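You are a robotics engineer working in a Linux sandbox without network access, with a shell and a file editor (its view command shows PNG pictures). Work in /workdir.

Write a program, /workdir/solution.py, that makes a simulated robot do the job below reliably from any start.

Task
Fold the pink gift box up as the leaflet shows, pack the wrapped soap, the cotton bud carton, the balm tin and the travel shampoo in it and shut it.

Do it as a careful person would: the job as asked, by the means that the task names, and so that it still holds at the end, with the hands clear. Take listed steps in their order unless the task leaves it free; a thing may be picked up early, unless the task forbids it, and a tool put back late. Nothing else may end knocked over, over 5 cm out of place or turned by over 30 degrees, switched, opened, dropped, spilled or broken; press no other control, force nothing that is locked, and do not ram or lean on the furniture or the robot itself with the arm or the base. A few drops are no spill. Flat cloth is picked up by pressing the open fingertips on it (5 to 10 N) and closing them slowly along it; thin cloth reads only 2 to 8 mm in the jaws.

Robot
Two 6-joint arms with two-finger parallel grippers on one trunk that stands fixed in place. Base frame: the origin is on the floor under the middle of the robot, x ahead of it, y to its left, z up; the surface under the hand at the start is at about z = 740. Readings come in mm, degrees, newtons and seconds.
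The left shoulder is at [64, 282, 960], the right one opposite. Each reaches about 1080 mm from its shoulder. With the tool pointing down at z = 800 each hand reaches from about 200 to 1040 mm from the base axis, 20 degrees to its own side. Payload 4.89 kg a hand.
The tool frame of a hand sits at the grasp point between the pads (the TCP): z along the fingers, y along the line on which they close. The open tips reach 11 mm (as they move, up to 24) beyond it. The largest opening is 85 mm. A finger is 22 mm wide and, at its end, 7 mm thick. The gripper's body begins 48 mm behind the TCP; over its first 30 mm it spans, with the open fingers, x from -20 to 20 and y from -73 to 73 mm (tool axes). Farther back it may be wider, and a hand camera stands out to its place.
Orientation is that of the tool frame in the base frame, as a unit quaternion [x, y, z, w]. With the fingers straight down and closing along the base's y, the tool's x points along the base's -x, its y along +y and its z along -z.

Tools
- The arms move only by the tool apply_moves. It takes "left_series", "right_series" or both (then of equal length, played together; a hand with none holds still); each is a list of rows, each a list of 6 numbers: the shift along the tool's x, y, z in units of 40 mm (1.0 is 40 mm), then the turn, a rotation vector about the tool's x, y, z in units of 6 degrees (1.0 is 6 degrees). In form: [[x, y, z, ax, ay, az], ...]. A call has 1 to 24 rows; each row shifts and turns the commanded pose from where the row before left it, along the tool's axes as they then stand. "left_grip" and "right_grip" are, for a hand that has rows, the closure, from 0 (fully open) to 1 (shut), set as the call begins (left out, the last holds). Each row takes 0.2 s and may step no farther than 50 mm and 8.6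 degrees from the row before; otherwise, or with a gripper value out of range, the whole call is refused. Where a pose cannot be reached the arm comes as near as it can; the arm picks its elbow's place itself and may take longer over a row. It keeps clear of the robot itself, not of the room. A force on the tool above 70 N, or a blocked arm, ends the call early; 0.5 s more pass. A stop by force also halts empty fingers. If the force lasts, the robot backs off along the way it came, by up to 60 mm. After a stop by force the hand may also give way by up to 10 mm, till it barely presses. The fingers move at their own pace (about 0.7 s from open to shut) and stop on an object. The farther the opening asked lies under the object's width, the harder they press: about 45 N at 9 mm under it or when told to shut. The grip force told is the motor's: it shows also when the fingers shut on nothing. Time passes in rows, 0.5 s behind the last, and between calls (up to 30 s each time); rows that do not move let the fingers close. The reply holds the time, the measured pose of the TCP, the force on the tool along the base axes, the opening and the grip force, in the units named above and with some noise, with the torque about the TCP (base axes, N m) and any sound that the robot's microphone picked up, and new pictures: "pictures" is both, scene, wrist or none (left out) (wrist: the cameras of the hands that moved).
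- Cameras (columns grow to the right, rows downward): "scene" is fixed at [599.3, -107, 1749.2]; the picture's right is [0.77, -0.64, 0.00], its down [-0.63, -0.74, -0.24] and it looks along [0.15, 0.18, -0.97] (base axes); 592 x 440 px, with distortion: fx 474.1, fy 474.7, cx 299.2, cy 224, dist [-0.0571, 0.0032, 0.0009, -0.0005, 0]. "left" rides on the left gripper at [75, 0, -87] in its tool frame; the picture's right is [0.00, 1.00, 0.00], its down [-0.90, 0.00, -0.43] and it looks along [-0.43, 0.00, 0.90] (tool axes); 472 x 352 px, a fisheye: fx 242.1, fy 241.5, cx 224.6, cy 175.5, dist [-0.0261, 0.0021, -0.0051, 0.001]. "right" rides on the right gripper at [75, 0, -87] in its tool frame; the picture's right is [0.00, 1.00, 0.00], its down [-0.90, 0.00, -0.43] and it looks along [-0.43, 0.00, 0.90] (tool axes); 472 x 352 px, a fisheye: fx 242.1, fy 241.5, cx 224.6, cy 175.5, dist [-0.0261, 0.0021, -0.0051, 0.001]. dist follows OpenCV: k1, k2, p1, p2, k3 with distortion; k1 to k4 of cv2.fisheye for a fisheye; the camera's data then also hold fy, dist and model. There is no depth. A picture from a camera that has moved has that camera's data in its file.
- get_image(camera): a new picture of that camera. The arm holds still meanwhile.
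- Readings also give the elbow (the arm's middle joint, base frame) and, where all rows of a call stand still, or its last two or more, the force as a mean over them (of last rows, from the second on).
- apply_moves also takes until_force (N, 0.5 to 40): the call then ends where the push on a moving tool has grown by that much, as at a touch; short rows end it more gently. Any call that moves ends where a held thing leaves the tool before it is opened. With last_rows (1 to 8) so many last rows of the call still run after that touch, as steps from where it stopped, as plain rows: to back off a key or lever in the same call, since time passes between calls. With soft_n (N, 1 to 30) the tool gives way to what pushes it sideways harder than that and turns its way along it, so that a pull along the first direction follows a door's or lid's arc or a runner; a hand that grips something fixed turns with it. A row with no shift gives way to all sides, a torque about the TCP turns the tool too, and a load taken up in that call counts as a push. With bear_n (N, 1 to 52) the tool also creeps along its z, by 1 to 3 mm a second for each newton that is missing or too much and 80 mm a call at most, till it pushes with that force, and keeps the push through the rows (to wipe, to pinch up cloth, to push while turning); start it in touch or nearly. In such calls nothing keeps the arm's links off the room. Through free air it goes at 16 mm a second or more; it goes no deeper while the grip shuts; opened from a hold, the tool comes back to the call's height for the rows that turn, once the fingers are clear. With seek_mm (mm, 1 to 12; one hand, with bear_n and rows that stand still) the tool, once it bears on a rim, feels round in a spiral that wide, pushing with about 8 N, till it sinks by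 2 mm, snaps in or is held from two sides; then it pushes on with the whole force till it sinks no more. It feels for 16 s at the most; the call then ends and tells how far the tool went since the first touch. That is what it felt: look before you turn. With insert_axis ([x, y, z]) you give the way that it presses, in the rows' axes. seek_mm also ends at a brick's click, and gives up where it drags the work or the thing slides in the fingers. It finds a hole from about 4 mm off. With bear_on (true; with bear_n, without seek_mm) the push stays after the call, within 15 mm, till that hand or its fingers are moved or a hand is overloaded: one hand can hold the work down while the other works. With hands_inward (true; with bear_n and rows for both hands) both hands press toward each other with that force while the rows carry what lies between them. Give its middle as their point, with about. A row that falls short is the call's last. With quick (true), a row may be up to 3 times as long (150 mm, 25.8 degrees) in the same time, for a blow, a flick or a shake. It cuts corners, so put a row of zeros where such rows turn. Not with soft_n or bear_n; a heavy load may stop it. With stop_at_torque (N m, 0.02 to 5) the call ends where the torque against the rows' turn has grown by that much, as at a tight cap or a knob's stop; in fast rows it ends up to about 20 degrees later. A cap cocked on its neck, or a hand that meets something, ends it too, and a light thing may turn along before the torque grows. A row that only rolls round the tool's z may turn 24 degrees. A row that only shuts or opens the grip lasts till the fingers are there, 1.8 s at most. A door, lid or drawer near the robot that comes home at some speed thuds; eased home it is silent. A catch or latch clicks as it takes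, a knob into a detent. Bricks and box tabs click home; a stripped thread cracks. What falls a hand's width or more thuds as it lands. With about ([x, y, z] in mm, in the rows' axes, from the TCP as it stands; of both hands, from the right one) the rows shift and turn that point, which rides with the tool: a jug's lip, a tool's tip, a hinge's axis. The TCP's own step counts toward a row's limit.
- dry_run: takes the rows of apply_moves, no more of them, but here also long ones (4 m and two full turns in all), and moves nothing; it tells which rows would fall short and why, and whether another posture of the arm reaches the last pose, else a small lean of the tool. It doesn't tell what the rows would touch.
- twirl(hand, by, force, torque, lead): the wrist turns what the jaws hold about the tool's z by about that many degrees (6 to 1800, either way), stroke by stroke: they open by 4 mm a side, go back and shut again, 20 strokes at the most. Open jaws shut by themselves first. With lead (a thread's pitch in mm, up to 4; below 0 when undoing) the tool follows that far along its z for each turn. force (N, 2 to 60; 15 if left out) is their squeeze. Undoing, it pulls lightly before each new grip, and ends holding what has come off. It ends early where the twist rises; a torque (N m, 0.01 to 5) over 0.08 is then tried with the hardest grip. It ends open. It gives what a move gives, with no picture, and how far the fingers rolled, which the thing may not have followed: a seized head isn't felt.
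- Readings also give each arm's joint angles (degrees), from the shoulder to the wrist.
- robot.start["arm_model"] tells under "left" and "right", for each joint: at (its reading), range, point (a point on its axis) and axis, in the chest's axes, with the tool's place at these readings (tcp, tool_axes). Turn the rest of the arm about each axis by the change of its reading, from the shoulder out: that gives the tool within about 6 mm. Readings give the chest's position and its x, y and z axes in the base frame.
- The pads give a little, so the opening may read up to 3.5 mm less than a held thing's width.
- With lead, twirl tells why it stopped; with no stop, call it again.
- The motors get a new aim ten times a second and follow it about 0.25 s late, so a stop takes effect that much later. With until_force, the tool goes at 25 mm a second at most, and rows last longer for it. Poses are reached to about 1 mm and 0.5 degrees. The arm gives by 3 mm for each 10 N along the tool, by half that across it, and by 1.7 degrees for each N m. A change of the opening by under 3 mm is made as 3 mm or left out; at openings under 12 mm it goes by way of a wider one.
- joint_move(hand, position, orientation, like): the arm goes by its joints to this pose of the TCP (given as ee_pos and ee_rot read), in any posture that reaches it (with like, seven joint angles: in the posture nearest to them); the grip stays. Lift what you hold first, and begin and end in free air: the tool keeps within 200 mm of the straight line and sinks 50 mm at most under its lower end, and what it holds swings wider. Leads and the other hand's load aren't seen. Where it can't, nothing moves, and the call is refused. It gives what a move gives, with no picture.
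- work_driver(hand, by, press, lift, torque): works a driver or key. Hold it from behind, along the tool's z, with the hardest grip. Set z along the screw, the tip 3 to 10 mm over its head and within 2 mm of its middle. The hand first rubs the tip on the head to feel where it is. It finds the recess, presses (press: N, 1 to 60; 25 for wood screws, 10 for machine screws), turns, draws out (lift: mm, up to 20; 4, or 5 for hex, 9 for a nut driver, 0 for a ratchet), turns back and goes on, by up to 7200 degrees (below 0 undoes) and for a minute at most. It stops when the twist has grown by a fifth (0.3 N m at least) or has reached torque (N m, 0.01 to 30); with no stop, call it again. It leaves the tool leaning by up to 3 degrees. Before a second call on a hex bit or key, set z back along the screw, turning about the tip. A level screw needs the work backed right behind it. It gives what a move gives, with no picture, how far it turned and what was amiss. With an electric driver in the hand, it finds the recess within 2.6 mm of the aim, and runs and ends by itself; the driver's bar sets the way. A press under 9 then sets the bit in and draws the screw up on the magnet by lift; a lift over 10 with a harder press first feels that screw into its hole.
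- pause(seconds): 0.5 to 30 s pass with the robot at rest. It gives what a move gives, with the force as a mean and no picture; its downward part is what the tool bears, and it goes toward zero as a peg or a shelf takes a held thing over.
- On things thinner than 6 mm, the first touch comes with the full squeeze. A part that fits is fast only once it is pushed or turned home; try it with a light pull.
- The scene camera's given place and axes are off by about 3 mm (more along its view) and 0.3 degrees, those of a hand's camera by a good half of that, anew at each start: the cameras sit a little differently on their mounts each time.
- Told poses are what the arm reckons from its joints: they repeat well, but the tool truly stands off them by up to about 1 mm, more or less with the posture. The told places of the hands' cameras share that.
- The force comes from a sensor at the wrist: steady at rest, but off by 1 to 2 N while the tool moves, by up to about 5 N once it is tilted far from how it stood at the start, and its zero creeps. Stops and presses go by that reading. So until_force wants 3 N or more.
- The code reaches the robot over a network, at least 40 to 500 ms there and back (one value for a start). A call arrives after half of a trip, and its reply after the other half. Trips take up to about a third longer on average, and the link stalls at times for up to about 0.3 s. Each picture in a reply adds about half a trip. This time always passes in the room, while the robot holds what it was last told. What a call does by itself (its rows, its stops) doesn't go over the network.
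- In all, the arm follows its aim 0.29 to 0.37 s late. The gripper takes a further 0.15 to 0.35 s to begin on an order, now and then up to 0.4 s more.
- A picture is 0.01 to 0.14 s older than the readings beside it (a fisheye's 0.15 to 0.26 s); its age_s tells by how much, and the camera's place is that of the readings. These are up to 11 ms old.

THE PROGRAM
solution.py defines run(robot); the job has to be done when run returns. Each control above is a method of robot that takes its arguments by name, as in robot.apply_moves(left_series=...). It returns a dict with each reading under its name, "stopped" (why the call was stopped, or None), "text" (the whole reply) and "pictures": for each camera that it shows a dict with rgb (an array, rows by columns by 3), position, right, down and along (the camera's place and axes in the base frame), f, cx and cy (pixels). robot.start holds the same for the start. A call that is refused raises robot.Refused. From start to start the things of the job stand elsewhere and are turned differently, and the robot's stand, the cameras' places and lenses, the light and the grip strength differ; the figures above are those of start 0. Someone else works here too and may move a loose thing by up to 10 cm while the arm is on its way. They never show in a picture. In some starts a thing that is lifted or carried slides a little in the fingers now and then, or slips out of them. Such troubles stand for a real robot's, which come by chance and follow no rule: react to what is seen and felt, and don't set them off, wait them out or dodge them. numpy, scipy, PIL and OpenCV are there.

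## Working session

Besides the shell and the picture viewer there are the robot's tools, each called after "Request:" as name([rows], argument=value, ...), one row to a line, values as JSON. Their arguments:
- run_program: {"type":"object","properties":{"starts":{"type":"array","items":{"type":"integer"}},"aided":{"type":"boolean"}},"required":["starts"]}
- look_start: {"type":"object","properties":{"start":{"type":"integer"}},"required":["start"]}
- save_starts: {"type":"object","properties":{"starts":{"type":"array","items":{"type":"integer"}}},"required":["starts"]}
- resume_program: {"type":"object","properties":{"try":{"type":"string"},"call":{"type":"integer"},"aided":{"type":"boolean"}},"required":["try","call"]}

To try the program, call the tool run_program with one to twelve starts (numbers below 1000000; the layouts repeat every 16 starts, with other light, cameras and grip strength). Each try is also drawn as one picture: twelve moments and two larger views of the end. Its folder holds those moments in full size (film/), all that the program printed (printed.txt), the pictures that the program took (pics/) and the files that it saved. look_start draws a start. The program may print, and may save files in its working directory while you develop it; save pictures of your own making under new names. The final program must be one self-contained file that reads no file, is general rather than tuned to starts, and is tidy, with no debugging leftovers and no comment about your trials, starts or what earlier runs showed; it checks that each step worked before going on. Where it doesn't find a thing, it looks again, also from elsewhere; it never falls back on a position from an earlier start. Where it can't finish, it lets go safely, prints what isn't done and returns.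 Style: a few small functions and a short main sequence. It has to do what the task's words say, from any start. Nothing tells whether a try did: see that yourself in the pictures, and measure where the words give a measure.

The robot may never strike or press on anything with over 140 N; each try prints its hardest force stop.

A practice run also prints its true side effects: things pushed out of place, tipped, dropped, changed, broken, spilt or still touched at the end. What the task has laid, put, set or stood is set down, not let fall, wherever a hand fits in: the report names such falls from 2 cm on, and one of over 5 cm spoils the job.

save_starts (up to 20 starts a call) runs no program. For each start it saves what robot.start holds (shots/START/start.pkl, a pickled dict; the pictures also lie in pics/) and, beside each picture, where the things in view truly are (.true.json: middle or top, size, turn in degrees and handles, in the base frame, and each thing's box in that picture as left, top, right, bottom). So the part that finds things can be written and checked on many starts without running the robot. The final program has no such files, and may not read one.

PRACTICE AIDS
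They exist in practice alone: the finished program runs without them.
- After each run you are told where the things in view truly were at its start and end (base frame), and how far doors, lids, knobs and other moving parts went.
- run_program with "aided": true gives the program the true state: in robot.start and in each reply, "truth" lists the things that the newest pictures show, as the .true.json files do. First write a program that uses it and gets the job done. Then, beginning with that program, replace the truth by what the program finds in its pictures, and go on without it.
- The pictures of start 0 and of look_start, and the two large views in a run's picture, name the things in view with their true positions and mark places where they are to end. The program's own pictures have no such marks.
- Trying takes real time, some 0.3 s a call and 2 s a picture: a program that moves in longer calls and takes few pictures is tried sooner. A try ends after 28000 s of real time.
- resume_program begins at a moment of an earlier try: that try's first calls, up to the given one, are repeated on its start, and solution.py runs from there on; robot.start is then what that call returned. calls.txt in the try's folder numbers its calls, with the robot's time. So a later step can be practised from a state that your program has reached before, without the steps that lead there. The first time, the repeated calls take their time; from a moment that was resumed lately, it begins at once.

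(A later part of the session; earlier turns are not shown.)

View /workdir/v/s0.png

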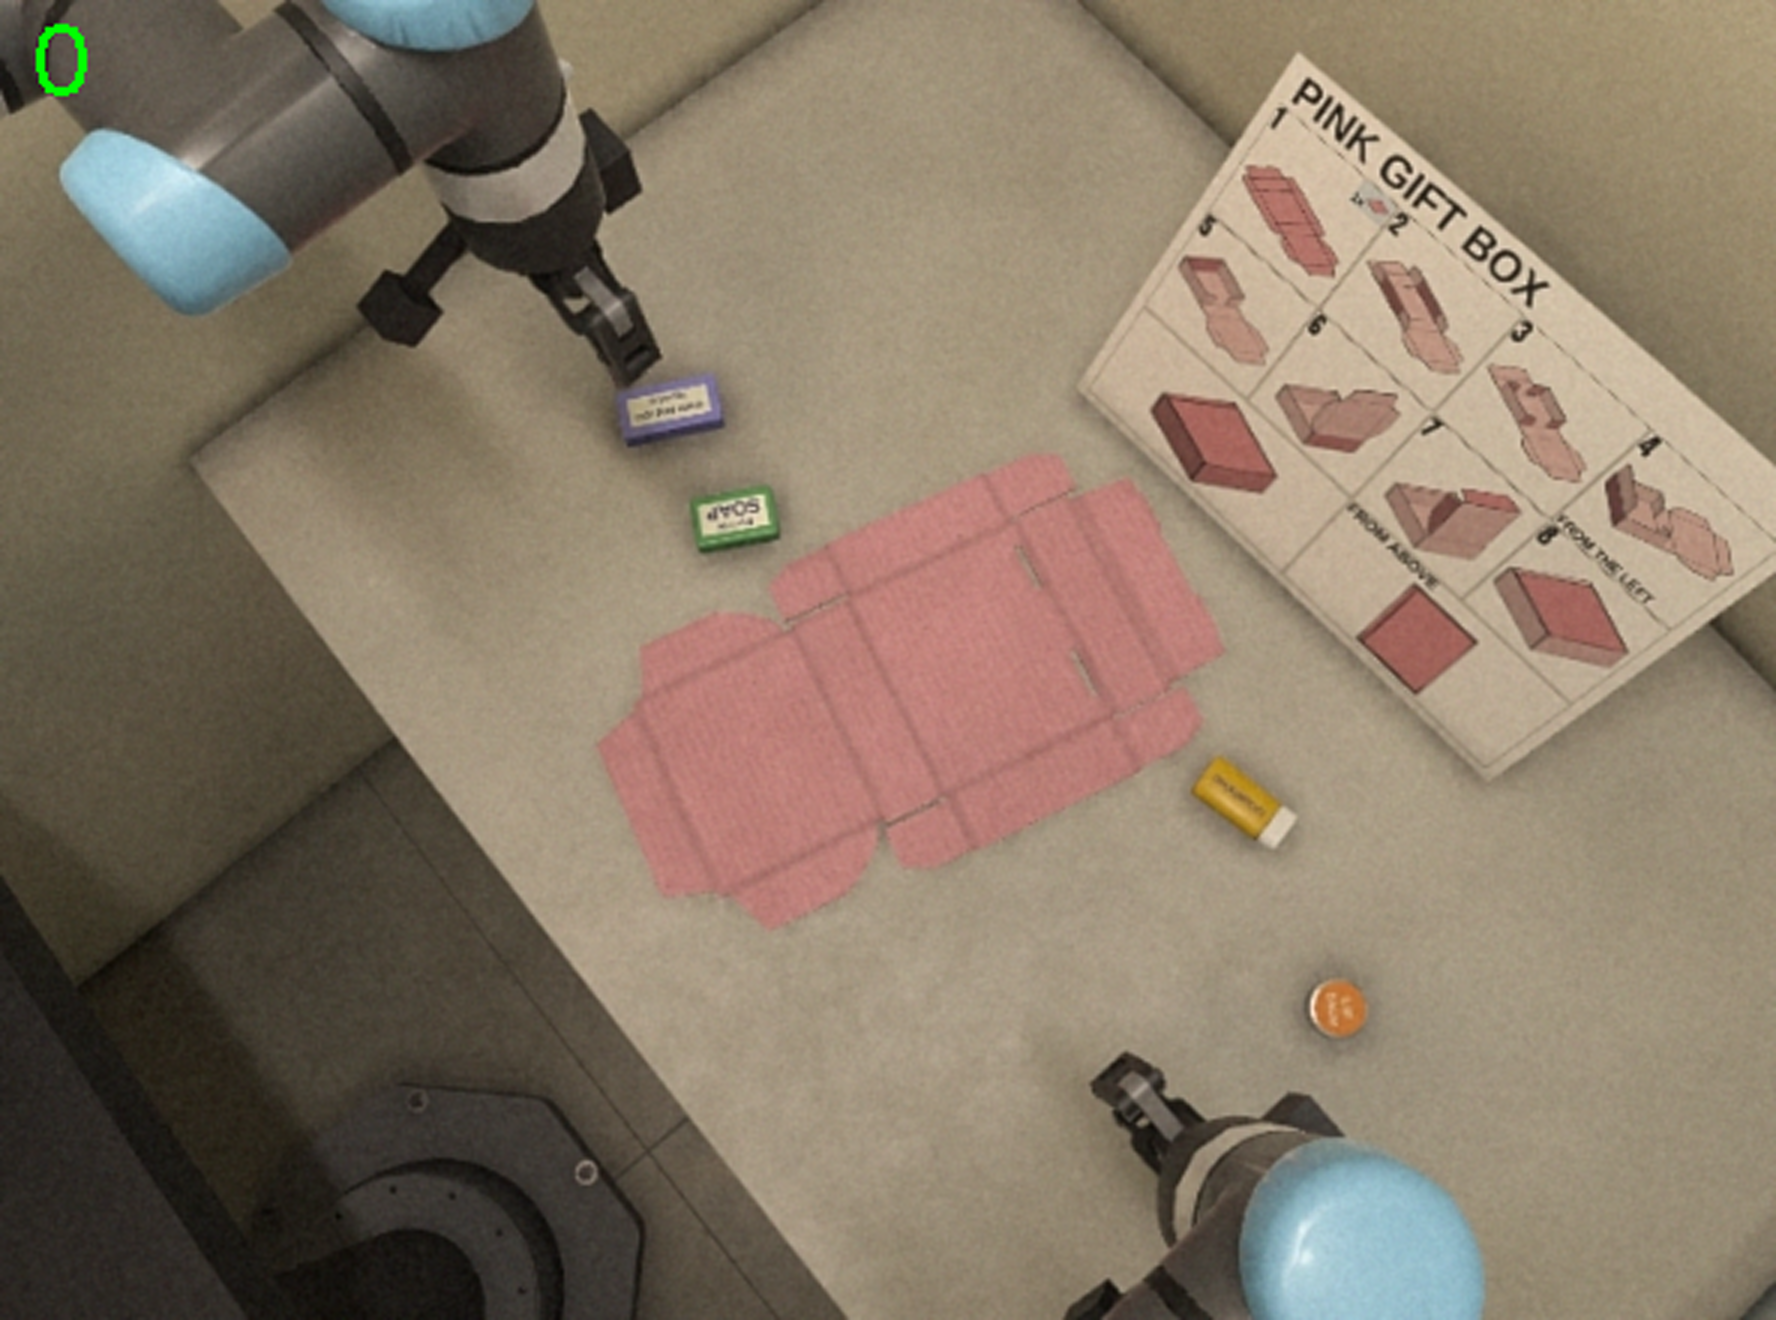

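View /workdir/v/all0.png

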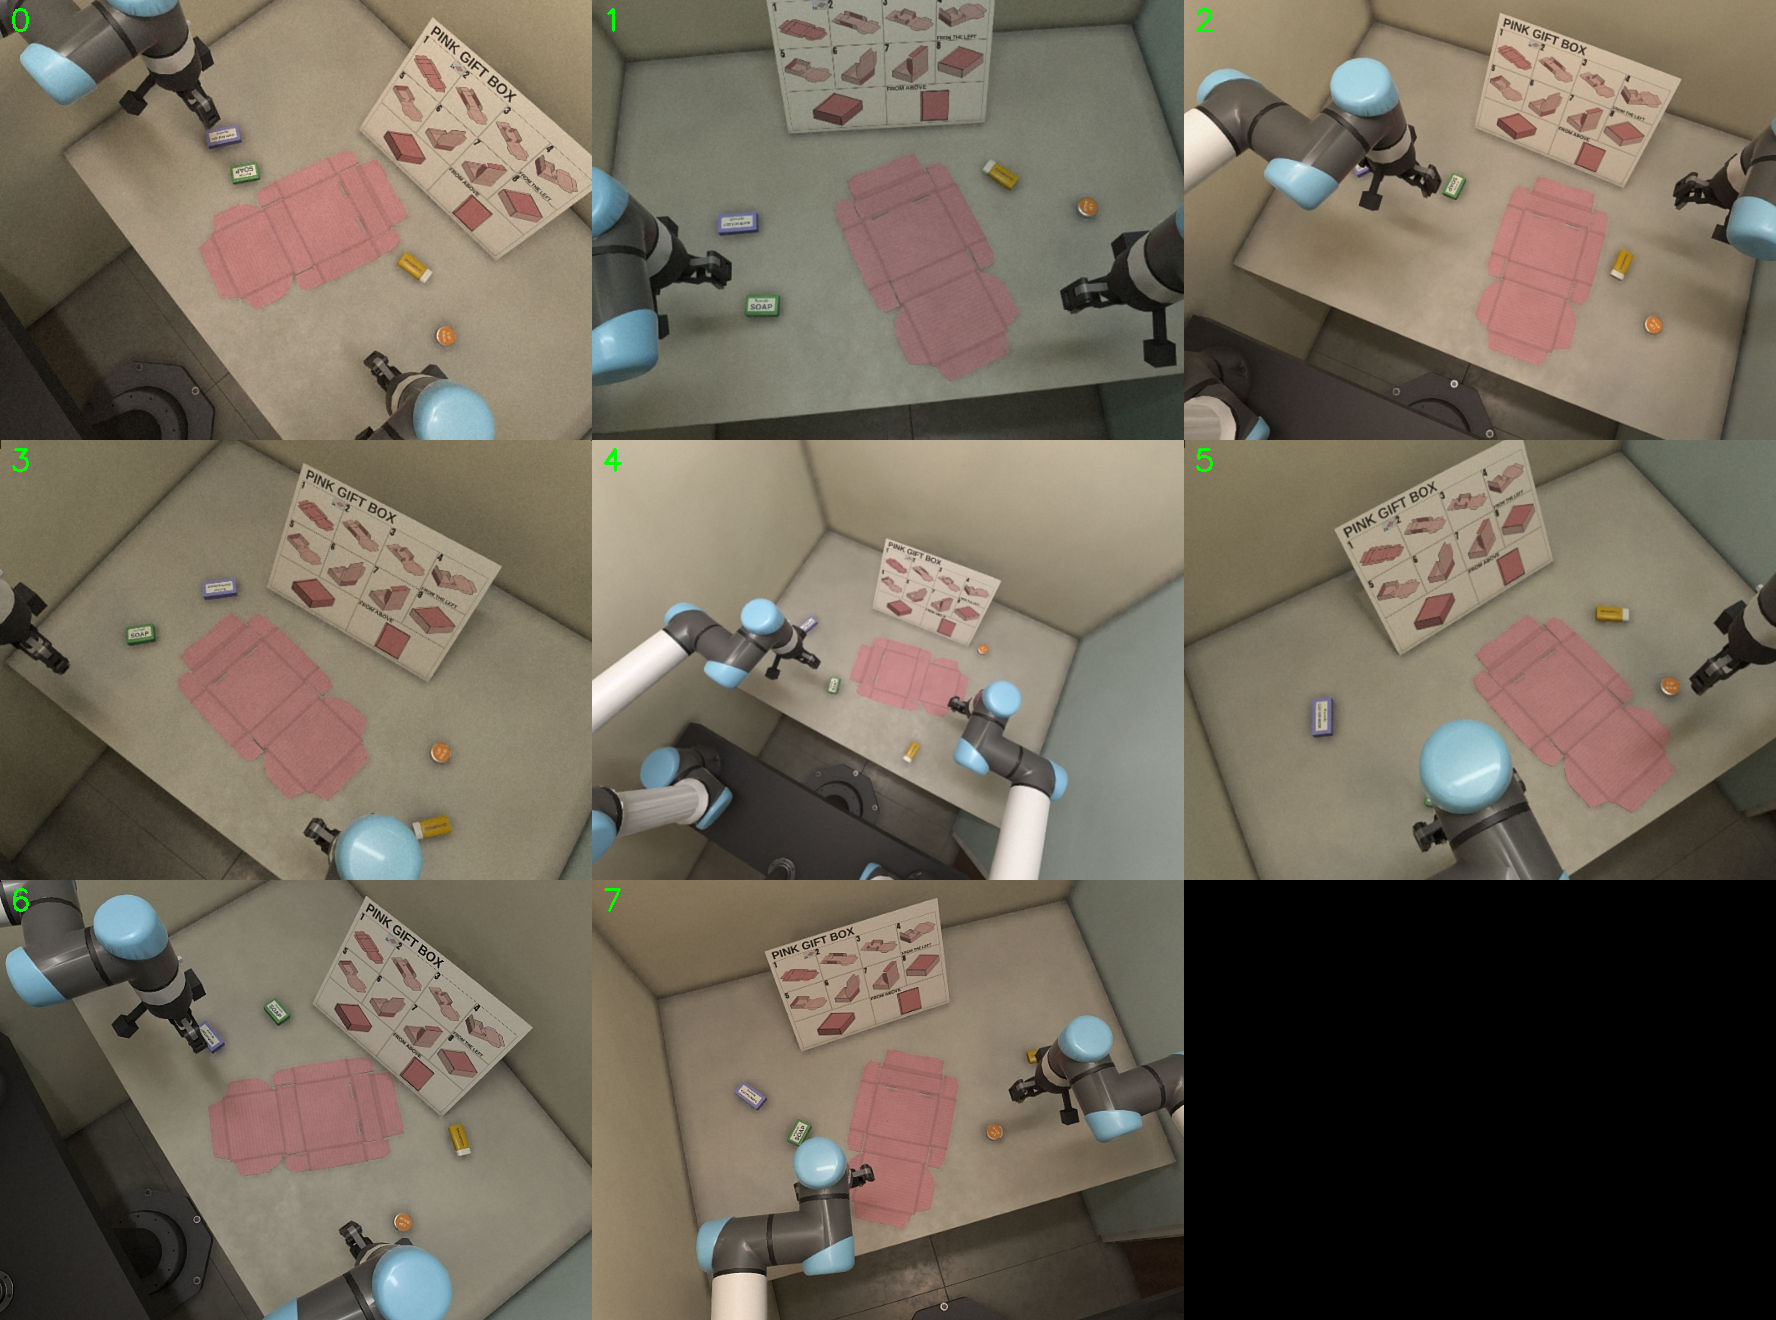

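View /workdir/v/all1.png

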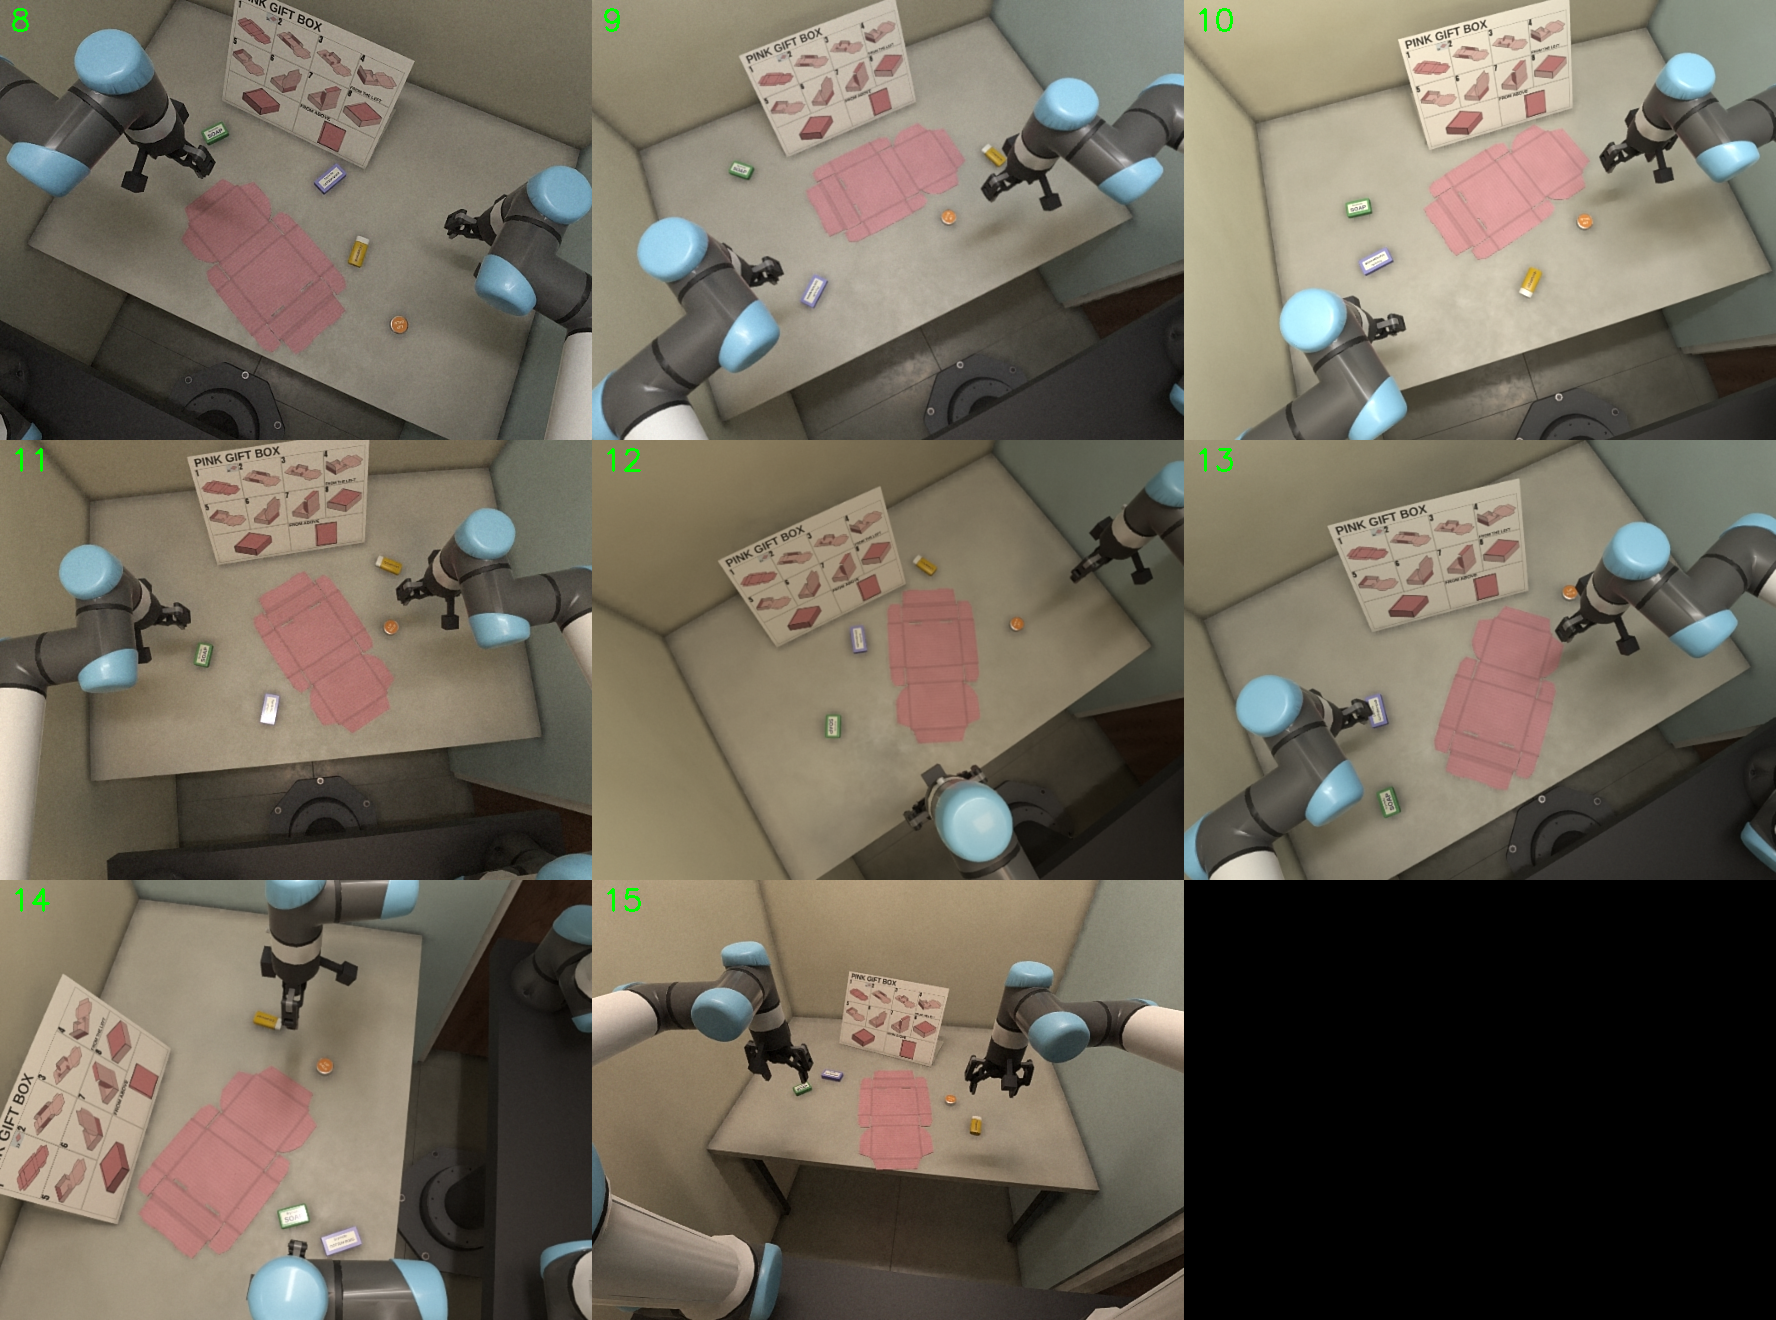

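```bash
cd /workdir && python3 -c "
import json,pickle,numpy as np
for i in range(16):
    T={}
    for c in ['scene','left','right']:
        for t in json.load(open(f'shots/{i}/pics/000_{c}.true.json'))['things']: T.setdefault(t['name'],t)
    s=pickle.load(open(f'shots/{i}/start.pkl','rb'))
    print('==',i,s['left_ee_pos'],s['right_ee_pos'],s['chest position'],s['pictures']['scene']['position'],s['pictures']['scene']['f'], s['pictures']['left']['f'])
    for n,t in T.items():
        if 'size' in t: print('  ',n,t.get('centre',t.get('top')),t['size'],t['yaw'],t.get('foot_top_z'))
    b=T['pink gift box']; c=np.array(b['centre']); 
    print('  ',[n.replace('pink gift box ','') for n in T if 'size' not in T[n]])
"; python3 -m pip list 2>/dev/null; python3 -c "import mujoco"; python3 -c "import matplotlib"; which gcc g++ cc
```

```text
== 0 [709.0, 305.4, 1026.7] [661.9, -264.5, 984.4] [0.0, 0.0, 960.1] [ 599.3 -107.  1749.2] 474.1 242.1
   pink gift box [811.0, 54.0, 741.0] [163.0, 138.0, 3.0] 76.0 [740.0, 743.0]
   wrapped soap [739.0, 249.0, 749.0] [62.0, 40.0, 19.0] 151.0 [740.0, 759.0]
   pink gift box inside [809.0, 54.0, 743.0] [136.0, 101.0] 76.0 None
   cotton bud carton [756.0, 350.0, 749.0] [76.0, 38.0, 18.0] -28.0 [740.0, 758.0]
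   balm tin [833.0, -296.0, 749.0] [41.0, 41.0, 18.0] -129.0 [740.0, 758.0]
   travel shampoo [882.0, -150.0, 749.0] [34.0, 70.0, 19.0] -169.0 [739.0, 759.0]
   ['right lid wing', 'right back ear', 'left back ear', 'right side', 'left side', 'lid', 'back wall', 'left lid wing', 'lid flap', 'left front ear']
== 1 [626.6, 401.6, 994.8] [535.6, -164.0, 1039.2] [-0.1, 0.1, 959.9] [ 409.6  135.7 1716.3] 525.2 242.1
   pink gift box [762.0, 54.0, 741.0] [163.0, 138.0, 3.0] 109.0 [740.0, 743.0]
   wrapped soap [646.0, 351.0, 749.0] [62.0, 40.0, 19.0] -95.0 [740.0, 759.0]
   pink gift box inside [760.0, 53.0, 743.0] [136.0, 101.0] 109.0 None
   cotton bud carton [816.0, 398.0, 749.0] [76.0, 38.0, 18.0] -90.0 [740.0, 758.0]
   balm tin [781.0, -297.0, 749.0] [41.0, 41.0, 18.0] 160.0 [740.0, 758.0]
   travel shampoo [872.0, -137.0, 749.0] [34.0, 70.0, 19.0] -43.0 [739.0, 759.0]
   ['left lid wing', 'lid flap', 'lid', 'left back ear', 'right side', 'right back ear', 'back wall', 'right front ear', 'right lid wing', 'left side']
== 2 [538.7, 154.0, 1044.5] [688.0, -373.8, 1031.4] [0.1, 0.0, 959.9] [ 283.4 -103.2 1767.8] 441.1 242.1
   pink gift box [623.0, -136.0, 741.0] [163.0, 138.0, 3.0] 92.0 [740.0, 743.0]
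   wrapped soap [679.0, 134.0, 749.0] [62.0, 40.0, 19.0] 177.0 [740.0, 759.0]
   pink gift box inside [621.0, -136.0, 743.0] [136.0, 101.0] 92.0 None
   cotton bud carton [657.0, 367.0, 749.0] [76.0, 38.0, 18.0] -39.0 [740.0, 758.0]
   balm tin [522.0, -422.0, 749.0] [41.0, 41.0, 18.0] 56.0 [740.0, 758.0]
   travel shampoo [634.0, -316.0, 749.0] [34.0, 70.0, 19.0] 82.0 [739.0, 759.0]
   ['left front ear', 'left side', 'left back ear', 'right back ear', 'right side', 'front wall', 'right lid wing', 'wall top', 'inner wall', 'right front ear']
== 3 [507.1, 396.9, 1060.2] [537.0, -160.2, 1013.1] [0.1, -0.1, 960.0] [ 488.5 -103.9 1781.1] 512.9 242.1
   pink gift box [728.0, 180.0, 741.0] [163.0, 138.0, 3.0] 169.0 [740.0, 743.0]
   wrapped soap [672.0, 456.0, 749.0] [62.0, 40.0, 19.0] -45.0 [740.0, 759.0]
   pink gift box inside [728.0, 178.0, 743.0] [136.0, 101.0] 169.0 None
   cotton bud carton [864.0, 384.0, 749.0] [76.0, 38.0, 18.0] 133.0 [740.0, 758.0]
   balm tin [825.0, -217.0, 749.0] [41.0, 41.0, 18.0] -2.0 [740.0, 758.0]
   travel shampoo [690.0, -275.0, 749.0] [34.0, 70.0, 19.0] 47.0 [739.0, 759.0]
   ['lid flap', 'right lid wing', 'lid', 'right front ear', 'right back ear', 'right side', 'left lid wing', 'back wall', 'inner wall', 'wall top']
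== 4 [517.5, 215.0, 1043.2] [600.6, -297.0, 987.9] [0.1, -0.1, 960.1] [ 395.8 -145.5 1882. ] 303.7 242.1
   pink gift box [679.0, -18.0, 741.0] [163.0, 138.0, 3.0] -170.0 [740.0, 743.0]
   wrapped soap [525.0, 169.0, 749.0] [62.0, 40.0, 19.0] 16.0 [740.0, 759.0]
   pink gift box inside [679.0, -20.0, 743.0] [136.0, 101.0] -170.0 None
   cotton bud carton [694.0, 390.0, 749.0] [76.0, 38.0, 18.0] -18.0 [740.0, 758.0]
   balm tin [919.0, -285.0, 749.0] [41.0, 41.0, 18.0] -46.0 [740.0, 758.0]
   travel shampoo [439.0, -204.0, 749.0] [34.0, 70.0, 19.0] 84.0 [739.0, 759.0]
   ['right lid wing', 'lid flap', 'lid', 'right back ear', 'back wall', 'left lid wing', 'inner wall', 'right front ear', 'wall top', 'right side']
== 5 [582.9, 251.3, 1026.8] [574.7, -177.5, 1026.9] [-0.2, -0.1, 959.9] [ 486.7  293.7 1719.6] 513.4 242.1
   pink gift box [764.0, -41.0, 741.0] [163.0, 138.0, 3.0] 100.0 [740.0, 743.0]
   wrapped soap [680.0, 264.0, 749.0] [62.0, 40.0, 19.0] -132.0 [740.0, 759.0]
   pink gift box inside [762.0, -42.0, 743.0] [136.0, 101.0] 100.0 None
   cotton bud carton [941.0, 397.0, 749.0] [76.0, 38.0, 18.0] 157.0 [740.0, 758.0]
   balm tin [642.0, -247.0, 749.0] [41.0, 41.0, 18.0] -125.0 [740.0, 758.0]
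   travel shampoo [844.0, -247.0, 749.0] [34.0, 70.0, 19.0] 144.0 [739.0, 759.0]
   ['left lid wing', 'lid', 'lid flap', 'left back ear', 'back wall', 'right lid wing', 'left side', 'right back ear', 'right side', 'left front ear']
== 6 [539.4, 150.9, 1039.1] [570.7, -356.3, 1030.2] [0.1, -0.1, 960.2] [ 511.9 -251.7 1780.9] 454.1 242.1
   pink gift box [717.0, -70.0, 741.0] [163.0, 138.0, 3.0] 65.0 [740.0, 743.0]
   wrapped soap [759.0, 213.0, 749.0] [62.0, 40.0, 19.0] -86.0 [740.0, 759.0]
   pink gift box inside [715.0, -69.0, 743.0] [136.0, 101.0] 65.0 None
   cotton bud carton [585.0, 251.0, 749.0] [76.0, 38.0, 18.0] -85.0 [740.0, 758.0]
   balm tin [706.0, -365.0, 749.0] [41.0, 41.0, 18.0] 115.0 [740.0, 758.0]
   travel shampoo [927.0, -295.0, 749.0] [34.0, 70.0, 19.0] 159.0 [739.0, 759.0]
   ['right lid wing', 'lid flap', 'lid', 'right back ear', 'left side', 'back wall', 'left back ear', 'left front ear', 'left lid wing', 'right side']
== 7 [573.2, 198.5, 1046.9] [649.4, -246.8, 1044.7] [0.1, 0.0, 959.9] [ 412.6  135.7 2129. ] 562.6 242.1
   pink gift box [754.0, 7.0, 741.0] [163.0, 138.0, 3.0] 62.0 [740.0, 743.0]
   wrapped soap [775.0, 273.0, 749.0] [62.0, 40.0, 19.0] -41.0 [740.0, 759.0]
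   pink gift box inside [752.0, 8.0, 743.0] [136.0, 101.0] 62.0 None
   cotton bud carton [904.0, 372.0, 749.0] [76.0, 38.0, 18.0] -142.0 [740.0, 758.0]
   balm tin [644.0, -200.0, 749.0] [41.0, 41.0, 18.0] 27.0 [740.0, 758.0]
   travel shampoo [808.0, -385.0, 749.0] [34.0, 70.0, 19.0] 176.0 [739.0, 759.0]
   ['right lid wing', 'lid flap', 'lid', 'right back ear', 'left side', 'back wall', 'left front ear', 'left lid wing', 'left back ear', 'right side']
== 8 [598.9, 169.9, 1080.0] [708.1, -373.7, 976.3] [-0.2, 0.1, 960.1] [ 409.4 -138.4 1774.7] 437.6 242.1
   pink gift box [519.0, -30.0, 741.0] [163.0, 138.0, 3.0] -26.0 [740.0, 743.0]
   wrapped soap [796.0, 266.0, 749.0] [62.0, 40.0, 19.0] -38.0 [740.0, 759.0]
   pink gift box inside [520.0, -29.0, 743.0] [136.0, 101.0] -26.0 None
   cotton bud carton [800.0, -54.0, 749.0] [76.0, 38.0, 18.0] -25.0 [740.0, 758.0]
   balm tin [534.0, -335.0, 749.0] [41.0, 41.0, 18.0] 122.0 [740.0, 758.0]
   travel shampoo [657.0, -187.0, 749.0] [34.0, 70.0, 19.0] -87.0 [739.0, 759.0]
   ['lid', 'lid flap', 'right front ear', 'left lid wing', 'right lid wing', 'back wall', 'left back ear', 'right back ear', 'right side', 'inner wall']
== 9 [575.9, 429.1, 1040.0] [548.6, -114.1, 1029.1] [-0.0, 0.1, 960.0] [ 354.8  256.9 1770.9] 401.9 242.1
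   pink gift box [795.0, 99.0, 741.0] [163.0, 138.0, 3.0] -177.0 [740.0, 743.0]
   wrapped soap [995.0, 408.0, 749.0] [62.0, 40.0, 19.0] -135.0 [740.0, 759.0]
   pink gift box inside [795.0, 98.0, 743.0] [136.0, 101.0] -177.0 None
   cotton bud carton [590.0, 350.0, 749.0] [76.0, 38.0, 18.0] 129.0 [740.0, 758.0]
   balm tin [617.0, -52.0, 749.0] [41.0, 41.0, 18.0] 130.0 [740.0, 758.0]
   travel shampoo [728.0, -261.0, 749.0] [34.0, 70.0, 19.0] -73.0 [739.0, 759.0]
   ['right lid wing', 'right back ear', 'right side', 'lid', 'lid flap', 'right front ear', 'back wall', 'inner wall', 'wall top', 'front wall']
== 10 [498.5, 425.0, 992.7] [690.7, -166.2, 989.4] [0.0, -0.0, 960.0] [ 381.3  241.6 1805.7] 442.4 242.1
   pink gift box [789.0, 97.0, 741.0] [163.0, 138.0, 3.0] -162.0 [740.0, 743.0]
   wrapped soap [857.0, 435.0, 749.0] [62.0, 40.0, 19.0] -93.0 [740.0, 759.0]
   pink gift box inside [789.0, 95.0, 743.0] [136.0, 101.0] -162.0 None
   cotton bud carton [707.0, 422.0, 749.0] [76.0, 38.0, 18.0] 102.0 [740.0, 758.0]
   balm tin [655.0, -108.0, 749.0] [41.0, 41.0, 18.0] 78.0 [740.0, 758.0]
   travel shampoo [547.0, 74.0, 749.0] [34.0, 70.0, 19.0] 48.0 [739.0, 759.0]
   ['right lid wing', 'right back ear', 'lid flap', 'lid', 'back wall', 'right side', 'left lid wing', 'left back ear', 'inner wall', 'right front ear']
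== 11 [660.5, 326.1, 1022.6] [674.2, -228.3, 1000.5] [0.0, 0.1, 960.0] [ 421.4   61.8 1806.4] 405.4 242.1
   pink gift box [683.0, 1.0, 741.0] [163.0, 138.0, 3.0] 117.0 [740.0, 743.0]
   wrapped soap [651.0, 300.0, 749.0] [62.0, 40.0, 19.0] -17.0 [740.0, 759.0]
   pink gift box inside [682.0, 1.0, 743.0] [136.0, 101.0] 117.0 None
   cotton bud carton [490.0, 135.0, 749.0] [76.0, 38.0, 18.0] -15.0 [740.0, 758.0]
   balm tin [677.0, -208.0, 749.0] [41.0, 41.0, 18.0] -46.0 [740.0, 758.0]
   travel shampoo [856.0, -227.0, 749.0] [34.0, 70.0, 19.0] -29.0 [739.0, 759.0]
   ['left back ear', 'left lid wing', 'left side', 'back wall', 'lid', 'right front ear', 'left front ear', 'lid flap', 'right side', 'front wall']
== 12 [504.2, 243.5, 1080.5] [705.2, -314.5, 1018.7] [0.0, 0.1, 959.9] [ 611.9  279.4 1773.6] 376.7 242.1
   pink gift box [804.0, 16.0, 741.0] [163.0, 138.0, 3.0] 60.0 [740.0, 743.0]
   wrapped soap [754.0, 376.0, 749.0] [62.0, 40.0, 19.0] 147.0 [740.0, 759.0]
   pink gift box inside [803.0, 17.0, 743.0] [136.0, 101.0] 60.0 None
   cotton bud carton [926.0, 189.0, 749.0] [76.0, 38.0, 18.0] 156.0 [740.0, 758.0]
   balm tin [718.0, -219.0, 749.0] [41.0, 41.0, 18.0] 123.0 [740.0, 758.0]
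   travel shampoo [1016.0, -100.0, 749.0] [34.0, 70.0, 19.0] -71.0 [739.0, 759.0]
   ['lid flap', 'left front ear', 'left side', 'right lid wing', 'lid', 'left back ear', 'left lid wing', 'front wall', 'wall top', 'inner wall']
== 13 [592.2, 351.2, 992.6] [540.1, -149.8, 1022.7] [0.2, 0.0, 959.9] [ 383.5  158.4 1798.9] 435.2 242.1
   pink gift box [508.0, 58.0, 741.0] [163.0, 138.0, 3.0] -136.0 [740.0, 743.0]
   wrapped soap [448.0, 377.0, 749.0] [62.0, 40.0, 19.0] -8.0 [740.0, 759.0]
   pink gift box inside [509.0, 57.0, 743.0] [136.0, 101.0] -136.0 None
   cotton bud carton [654.0, 310.0, 749.0] [76.0, 38.0, 18.0] -11.0 [740.0, 758.0]
   balm tin [693.0, -265.0, 749.0] [41.0, 41.0, 18.0] -105.0 [740.0, 758.0]
   travel shampoo [641.0, -391.0, 749.0] [34.0, 70.0, 19.0] 151.0 [739.0, 759.0]
   ['right lid wing', 'right back ear', 'left front ear', 'lid', 'back wall', 'lid flap', 'right side', 'left side', 'left lid wing', 'inner wall']
== 14 [541.5, 359.8, 984.1] [614.7, -114.0, 1036.6] [0.1, 0.1, 960.0] [ 528.9  341.5 1738.5] 465.7 242.1
   pink gift box [749.0, 154.0, 741.0] [163.0, 138.0, 3.0] 153.0 [740.0, 743.0]
   wrapped soap [565.0, 216.0, 749.0] [62.0, 40.0, 19.0] -156.0 [740.0, 759.0]
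   pink gift box inside [748.0, 152.0, 743.0] [136.0, 101.0] 153.0 None
   cotton bud carton [460.0, 249.0, 749.0] [76.0, 38.0, 18.0] -153.0 [740.0, 758.0]
   balm tin [551.0, -136.0, 749.0] [41.0, 41.0, 18.0] 139.0 [740.0, 758.0]
   travel shampoo [705.0, -236.0, 749.0] [34.0, 70.0, 19.0] 80.0 [739.0, 759.0]
   ['lid flap', 'right front ear', 'right side', 'lid', 'left lid wing', 'right lid wing', 'right back ear', 'back wall', 'front wall', 'wall top']
== 15 [492.3, 332.6, 1036.3] [535.3, -166.1, 1006.2] [0.1, 0.2, 959.9] [  -6.8   10.3 1506.6] 297.3 242.1
   pink gift box [726.0, 96.0, 741.0] [163.0, 138.0, 3.0] 98.0 [740.0, 743.0]
   wrapped soap [740.0, 441.0, 749.0] [62.0, 40.0, 19.0] -50.0 [740.0, 759.0]
   pink gift box inside [725.0, 95.0, 743.0] [136.0, 101.0] 98.0 None
   cotton bud carton [826.0, 349.0, 749.0] [76.0, 38.0, 18.0] -100.0 [740.0, 758.0]
   balm tin [744.0, -102.0, 749.0] [41.0, 41.0, 18.0] 66.0 [740.0, 758.0]
   travel shampoo [639.0, -184.0, 749.0] [34.0, 70.0, 19.0] -99.0 [739.0, 759.0]
   ['left lid wing', 'left back ear', 'right lid wing', 'lid flap', 'right back ear', 'lid', 'left side', 'back wall', 'right side', 'left front ear']Traceback (most recent call last):
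  File "<string>", line 1, in <module>
    import matplotlib
ModuleNotFoundError: No module named 'matplotlib'
which: no gcc in (/usr/local/sbin:/usr/local/bin:/usr/sbin:/usr/bin:/sbin:/bin)
which: no g++ in (/usr/local/sbin:/usr/local/bin:/usr/sbin:/usr/bin:/sbin:/bin)
which: no cc in (/usr/local/sbin:/usr/local/bin:/usr/sbin:/usr/bin:/sbin:/bin)
```

```bash
cd /workdir && python3 -c "
import importlib.metadata as m
print(sorted((d.name,d.version) for d in m.distributions()))
"
python3 -c "
import json,pickle,numpy as np
np.set_printoptions(precision=1,suppress=True)
acc={}
for i in range(16):
    T={}
    for c in ['scene','left','right']:
        for t in json.load(open(f'shots/{i}/pics/000_{c}.true.json'))['things']: T.setdefault(t['name'],t)
    b=T['pink gift box']; c=np.array(b['centre']); y=np.radians(b['yaw'])
    R=np.array([[np.cos(y),np.sin(y),0],[-np.sin(y),np.cos(y),0],[0,0,1]])
    for n,t in T.items():
        if 'pivot' in t:
            acc.setdefault(n,[]).append(np.r_[R@(t['centre']-c),R@(t['pivot']-c),R@t['axis'],t['shut_open'],R@(t['handles'][0]-c) if 'handles' in t else [0,0,0]])
for n,a in acc.items(): print(n,len(a),np.mean(a,0),np.std(a,0).max())
"
```

```text
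[('PyOpenGL', '3.1.10'), ('absl-py', '2.2.2'), ('etils', '1.12.0'), ('fsspec', '2024.12.0'), ('glfw', '2.10.0'), ('importlib_resources', '6.4.4'), ('mujoco', '3.10.0'), ('numpy', '2.3.5'), ('opencv-python-headless', '4.12.0.88'), ('pillow', '12.3.0'), ('scipy', '1.16.1'), ('typing_extensions', '4.15.0'), ('zipp', '3.21.0')]
pink gift box right lid wing 15 [ 93.6 181.3   0.   76.6 178.6   0.    0.   -1.    0.   90.    0.  105.5
 191.6   0. ] 1.0499095454317082
pink gift box right back ear 14 [103.7  91.4   0.  104.6  66.    0.    1.    0.    0.   90.    0.   99.5
 110.5   0. ] 0.7047917879220628
pink gift box left back ear 11 [-104.1   91.     0.  -104.7   65.6    0.     1.     0.     0.    90.
    0.   -94.8  110.     0. ] 0.8377114216894332
pink gift box right side 15 [104.2   0.1   0.   81.4   0.1   0.    0.   -1.    0.   90.    0.    0.
   0.    0. ] 0.5457348540218967
pink gift box left side 10 [-104.1   -0.1    0.   -81.7   -0.1    0.    -0.     1.     0.    90.
    0.     0.     0.     0. ] 0.7667668806761959
pink gift box lid 15 [ -0.3 178.3   0.   -0.2 114.1   0.    1.    0.    0.   90.    0.    0.
   0.    0. ] 1.1126097074715784
pink gift box back wall 14 [-0.2 91.9  0.  -0.1 69.1  0.   1.   0.   0.  90.   0.   0.   0.   0. ] 0.7016610591393856
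pink gift box left lid wing 14 [ -94.   181.     0.   -77.2  178.3    0.    -0.     1.     0.    90.
    0.  -106.2  191.2    0. ] 1.171663151088435
pink gift box lid flap 15 [ -0.4 260.3   0.   -0.4 242.1   0.    1.    0.    0.   90.    0.   -0.6
 271.1   0. ] 1.520267686342502
pink gift box left front ear 9 [-103.9  -94.3    0.  -104.6  -65.9    0.    -1.    -0.     0.    90.
    0.   -94.8 -116.6    0. ] 0.7876867636230165
pink gift box right front ear 9 [ 104.5  -94.     0.   104.9  -65.2    0.    -1.    -0.     0.    90.
    0.   100.1 -116.3    0. ] 0.6096315055422623
pink gift box front wall 5 [  0.6 -92.1   0.    0.5 -69.2   0.   -1.   -0.    0.   90.    0.    0.
   0.    0. ] 0.5191674789729452
pink gift box wall top 6 [   0.8 -117.5    0.     0.9 -114.2    0.    -1.    -0.     0.    90.
    0.     0.     0.     0. ] 0.5306291287313378
pink gift box inner wall 8 [   0.7 -143.2    0.     0.5 -121.1    0.    -1.    -0.     0.    90.
    0.     0.8 -157.1    0. ] 0.7422181524266569
```

```bash
cd /workdir && cat > lib.py <<'EOF'
import numpy as np, cv2, json, pickle
from scipy.spatial.transform import Rotation as Rot, Slerp
np.set_printoptions(precision=1, suppress=True, linewidth=200)
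HANDS = ('left', 'right')
A = lambda *v: np.array(v, float)
def unit(v):
    v = np.asarray(v, float); return v / np.linalg.norm(v)
def rot(axis, deg):
    return Rot.from_rotvec(unit(axis) * np.radians(deg)).as_matrix()
def tool(z, y):
    z = unit(z); y = unit(np.asarray(y, float) - z * (z @ y)); return np.column_stack([np.cross(y, z), y, z])
DOWN = tool([0, 0, -1], [0, 1, 0])

class Rig:
    def __init__(s, robot):
        s.robot = robot; s.last = robot.start; s.n = 0
        s.cmd = {h: s.pose(h) for h in HANDS}
    def pose(s, h):
        return np.array(s.last[h + '_ee_pos']), Rot.from_quat(s.last[h + '_ee_rot']).as_matrix()
    def force(s, h):
        return np.array(s.last[h + '_contact_force'])
    def call(s, name, **kw):
        r = getattr(s.robot, name)(**kw); s.n += 1
        if 'left_ee_pos' in r: s.last = r
        return r
    def rows(s, h, poses):
        p, R = s.cmd[h]; out = []
        for q, Q in poses:
            out.append([*(R.T @ (q - p) / 40), *(Rot.from_matrix(R.T @ Q).as_rotvec(degrees=True) / 6)]); p, R = q, Q
        return [[float(x) for x in r] for r in out]
    def go(s, left=None, right=None, mm=40, deg=7, grip={}, **kw):
        ways = {h: ([w] if isinstance(w, tuple) else w) for h, w in zip(HANDS, (left, right)) if w is not None}
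        at = {h: s.cmd[h] for h in ways}; poses = {h: [] for h in ways}
        for i in range(max(map(len, ways.values()))):
            to = {h: w[min(i, len(w) - 1)] for h, w in ways.items()}
            rv = {h: Rot.from_matrix(at[h][1].T @ to[h][1]).as_rotvec() for h in ways}
            n = max(1, *[int(np.ceil(max(np.linalg.norm(to[h][0] - at[h][0]) / mm, np.degrees(np.linalg.norm(rv[h])) / deg) - 1e-6)) for h in ways])
            for h in ways:
                poses[h] += [(at[h][0] + (to[h][0] - at[h][0]) * k / n, at[h][1] @ Rot.from_rotvec(rv[h] * k / n).as_matrix()) for k in range(1, n + 1)]
            at = to
        N = len(next(iter(poses.values()))); pics = kw.pop('pictures', None)
        for i in range(0, N, 24):
            args = {h + '_series': s.rows(h, poses[h][i:i + 24]) for h in ways}
            args.update({h + '_grip': float(g) for h, g in grip.items()})
            if pics and i + 24 >= N: args['pictures'] = pics
            r = s.call('apply_moves', **args, **kw)
            for h in ways: s.cmd[h] = poses[h][min(i + 24, N) - 1]
            if r['stopped']:
                for h in ways: s.cmd[h] = s.pose(h)
                break
        return r
    def show(s, tag=''):
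        r = s.last
        print(f"[{s.n}] {tag} t={r['time_s']}", 'STOP:' + str(r['stopped']) if r['stopped'] else '', *[f"| {h[0]} {np.array(r[h+'_ee_pos'])} err{s.pose(h)[0]-s.cmd[h][0]} F{s.force(h)} w{r[h+'_gripper_width']}" for h in HANDS])
    def pic(s, cam, name=None):
        r = s.call('get_image', camera=cam)
        p = r['pictures'][cam]
        if name: pickle.dump(p, open(name + '.pkl', 'wb'))
        return r
EOF
cat > e.py <<'EOF'
def run(robot):
    g = Rig(robot)
    r = g.go(left=(A(750, 130, 950), DOWN), pictures='wrist'); g.show('a'); print(r['text']); print(r.keys())
    for i, (p, tilt) in enumerate([(A(930, 150, 960), 25), (A(930, 30, 960), 25), (A(930, -60, 960), 25)]):
        R = rot([0, 1, 0], -tilt) @ DOWN
        g.go(left=(p, R)); g.show('leaf'); r = g.pic('left', f'leaf{i}')
    print(r['text'], r.keys())
    for i, p in enumerate([A(880, 30, 830), A(760, 70, 830), A(640, 100, 830)]):
        R = rot([0, 1, 0], 25) @ DOWN
        g.go(left=[(p + A(-60, 0, 80), R), (p + A(-30,0,0), R)]); g.show('blank'); g.pic('left', f'blank{i}')
    g.go(left=(A(650, 250, 950), DOWN))
    for i, (R, gr) in enumerate([(DOWN, 0), (DOWN, 1), (rot([0, 0, 1], 90) @ DOWN, 1), (rot([0, 0, 1], 90) @ DOWN, 0.5), (rot([0, 0, 1], 90) @ DOWN, 0)]):
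        g.go(left=(A(650, 90, 900), R), right=(A(650, -40, 880), rot([1, 0, 0], 64) @ rot([0, 0, 1], 90) @ DOWN), grip={'left': gr}); g.call('pause', seconds=1); g.show('grip'); g.pic('right', f'grip{i}')
EOF
cat lib.py e.py > solution.py
```

```text
(no output)
```

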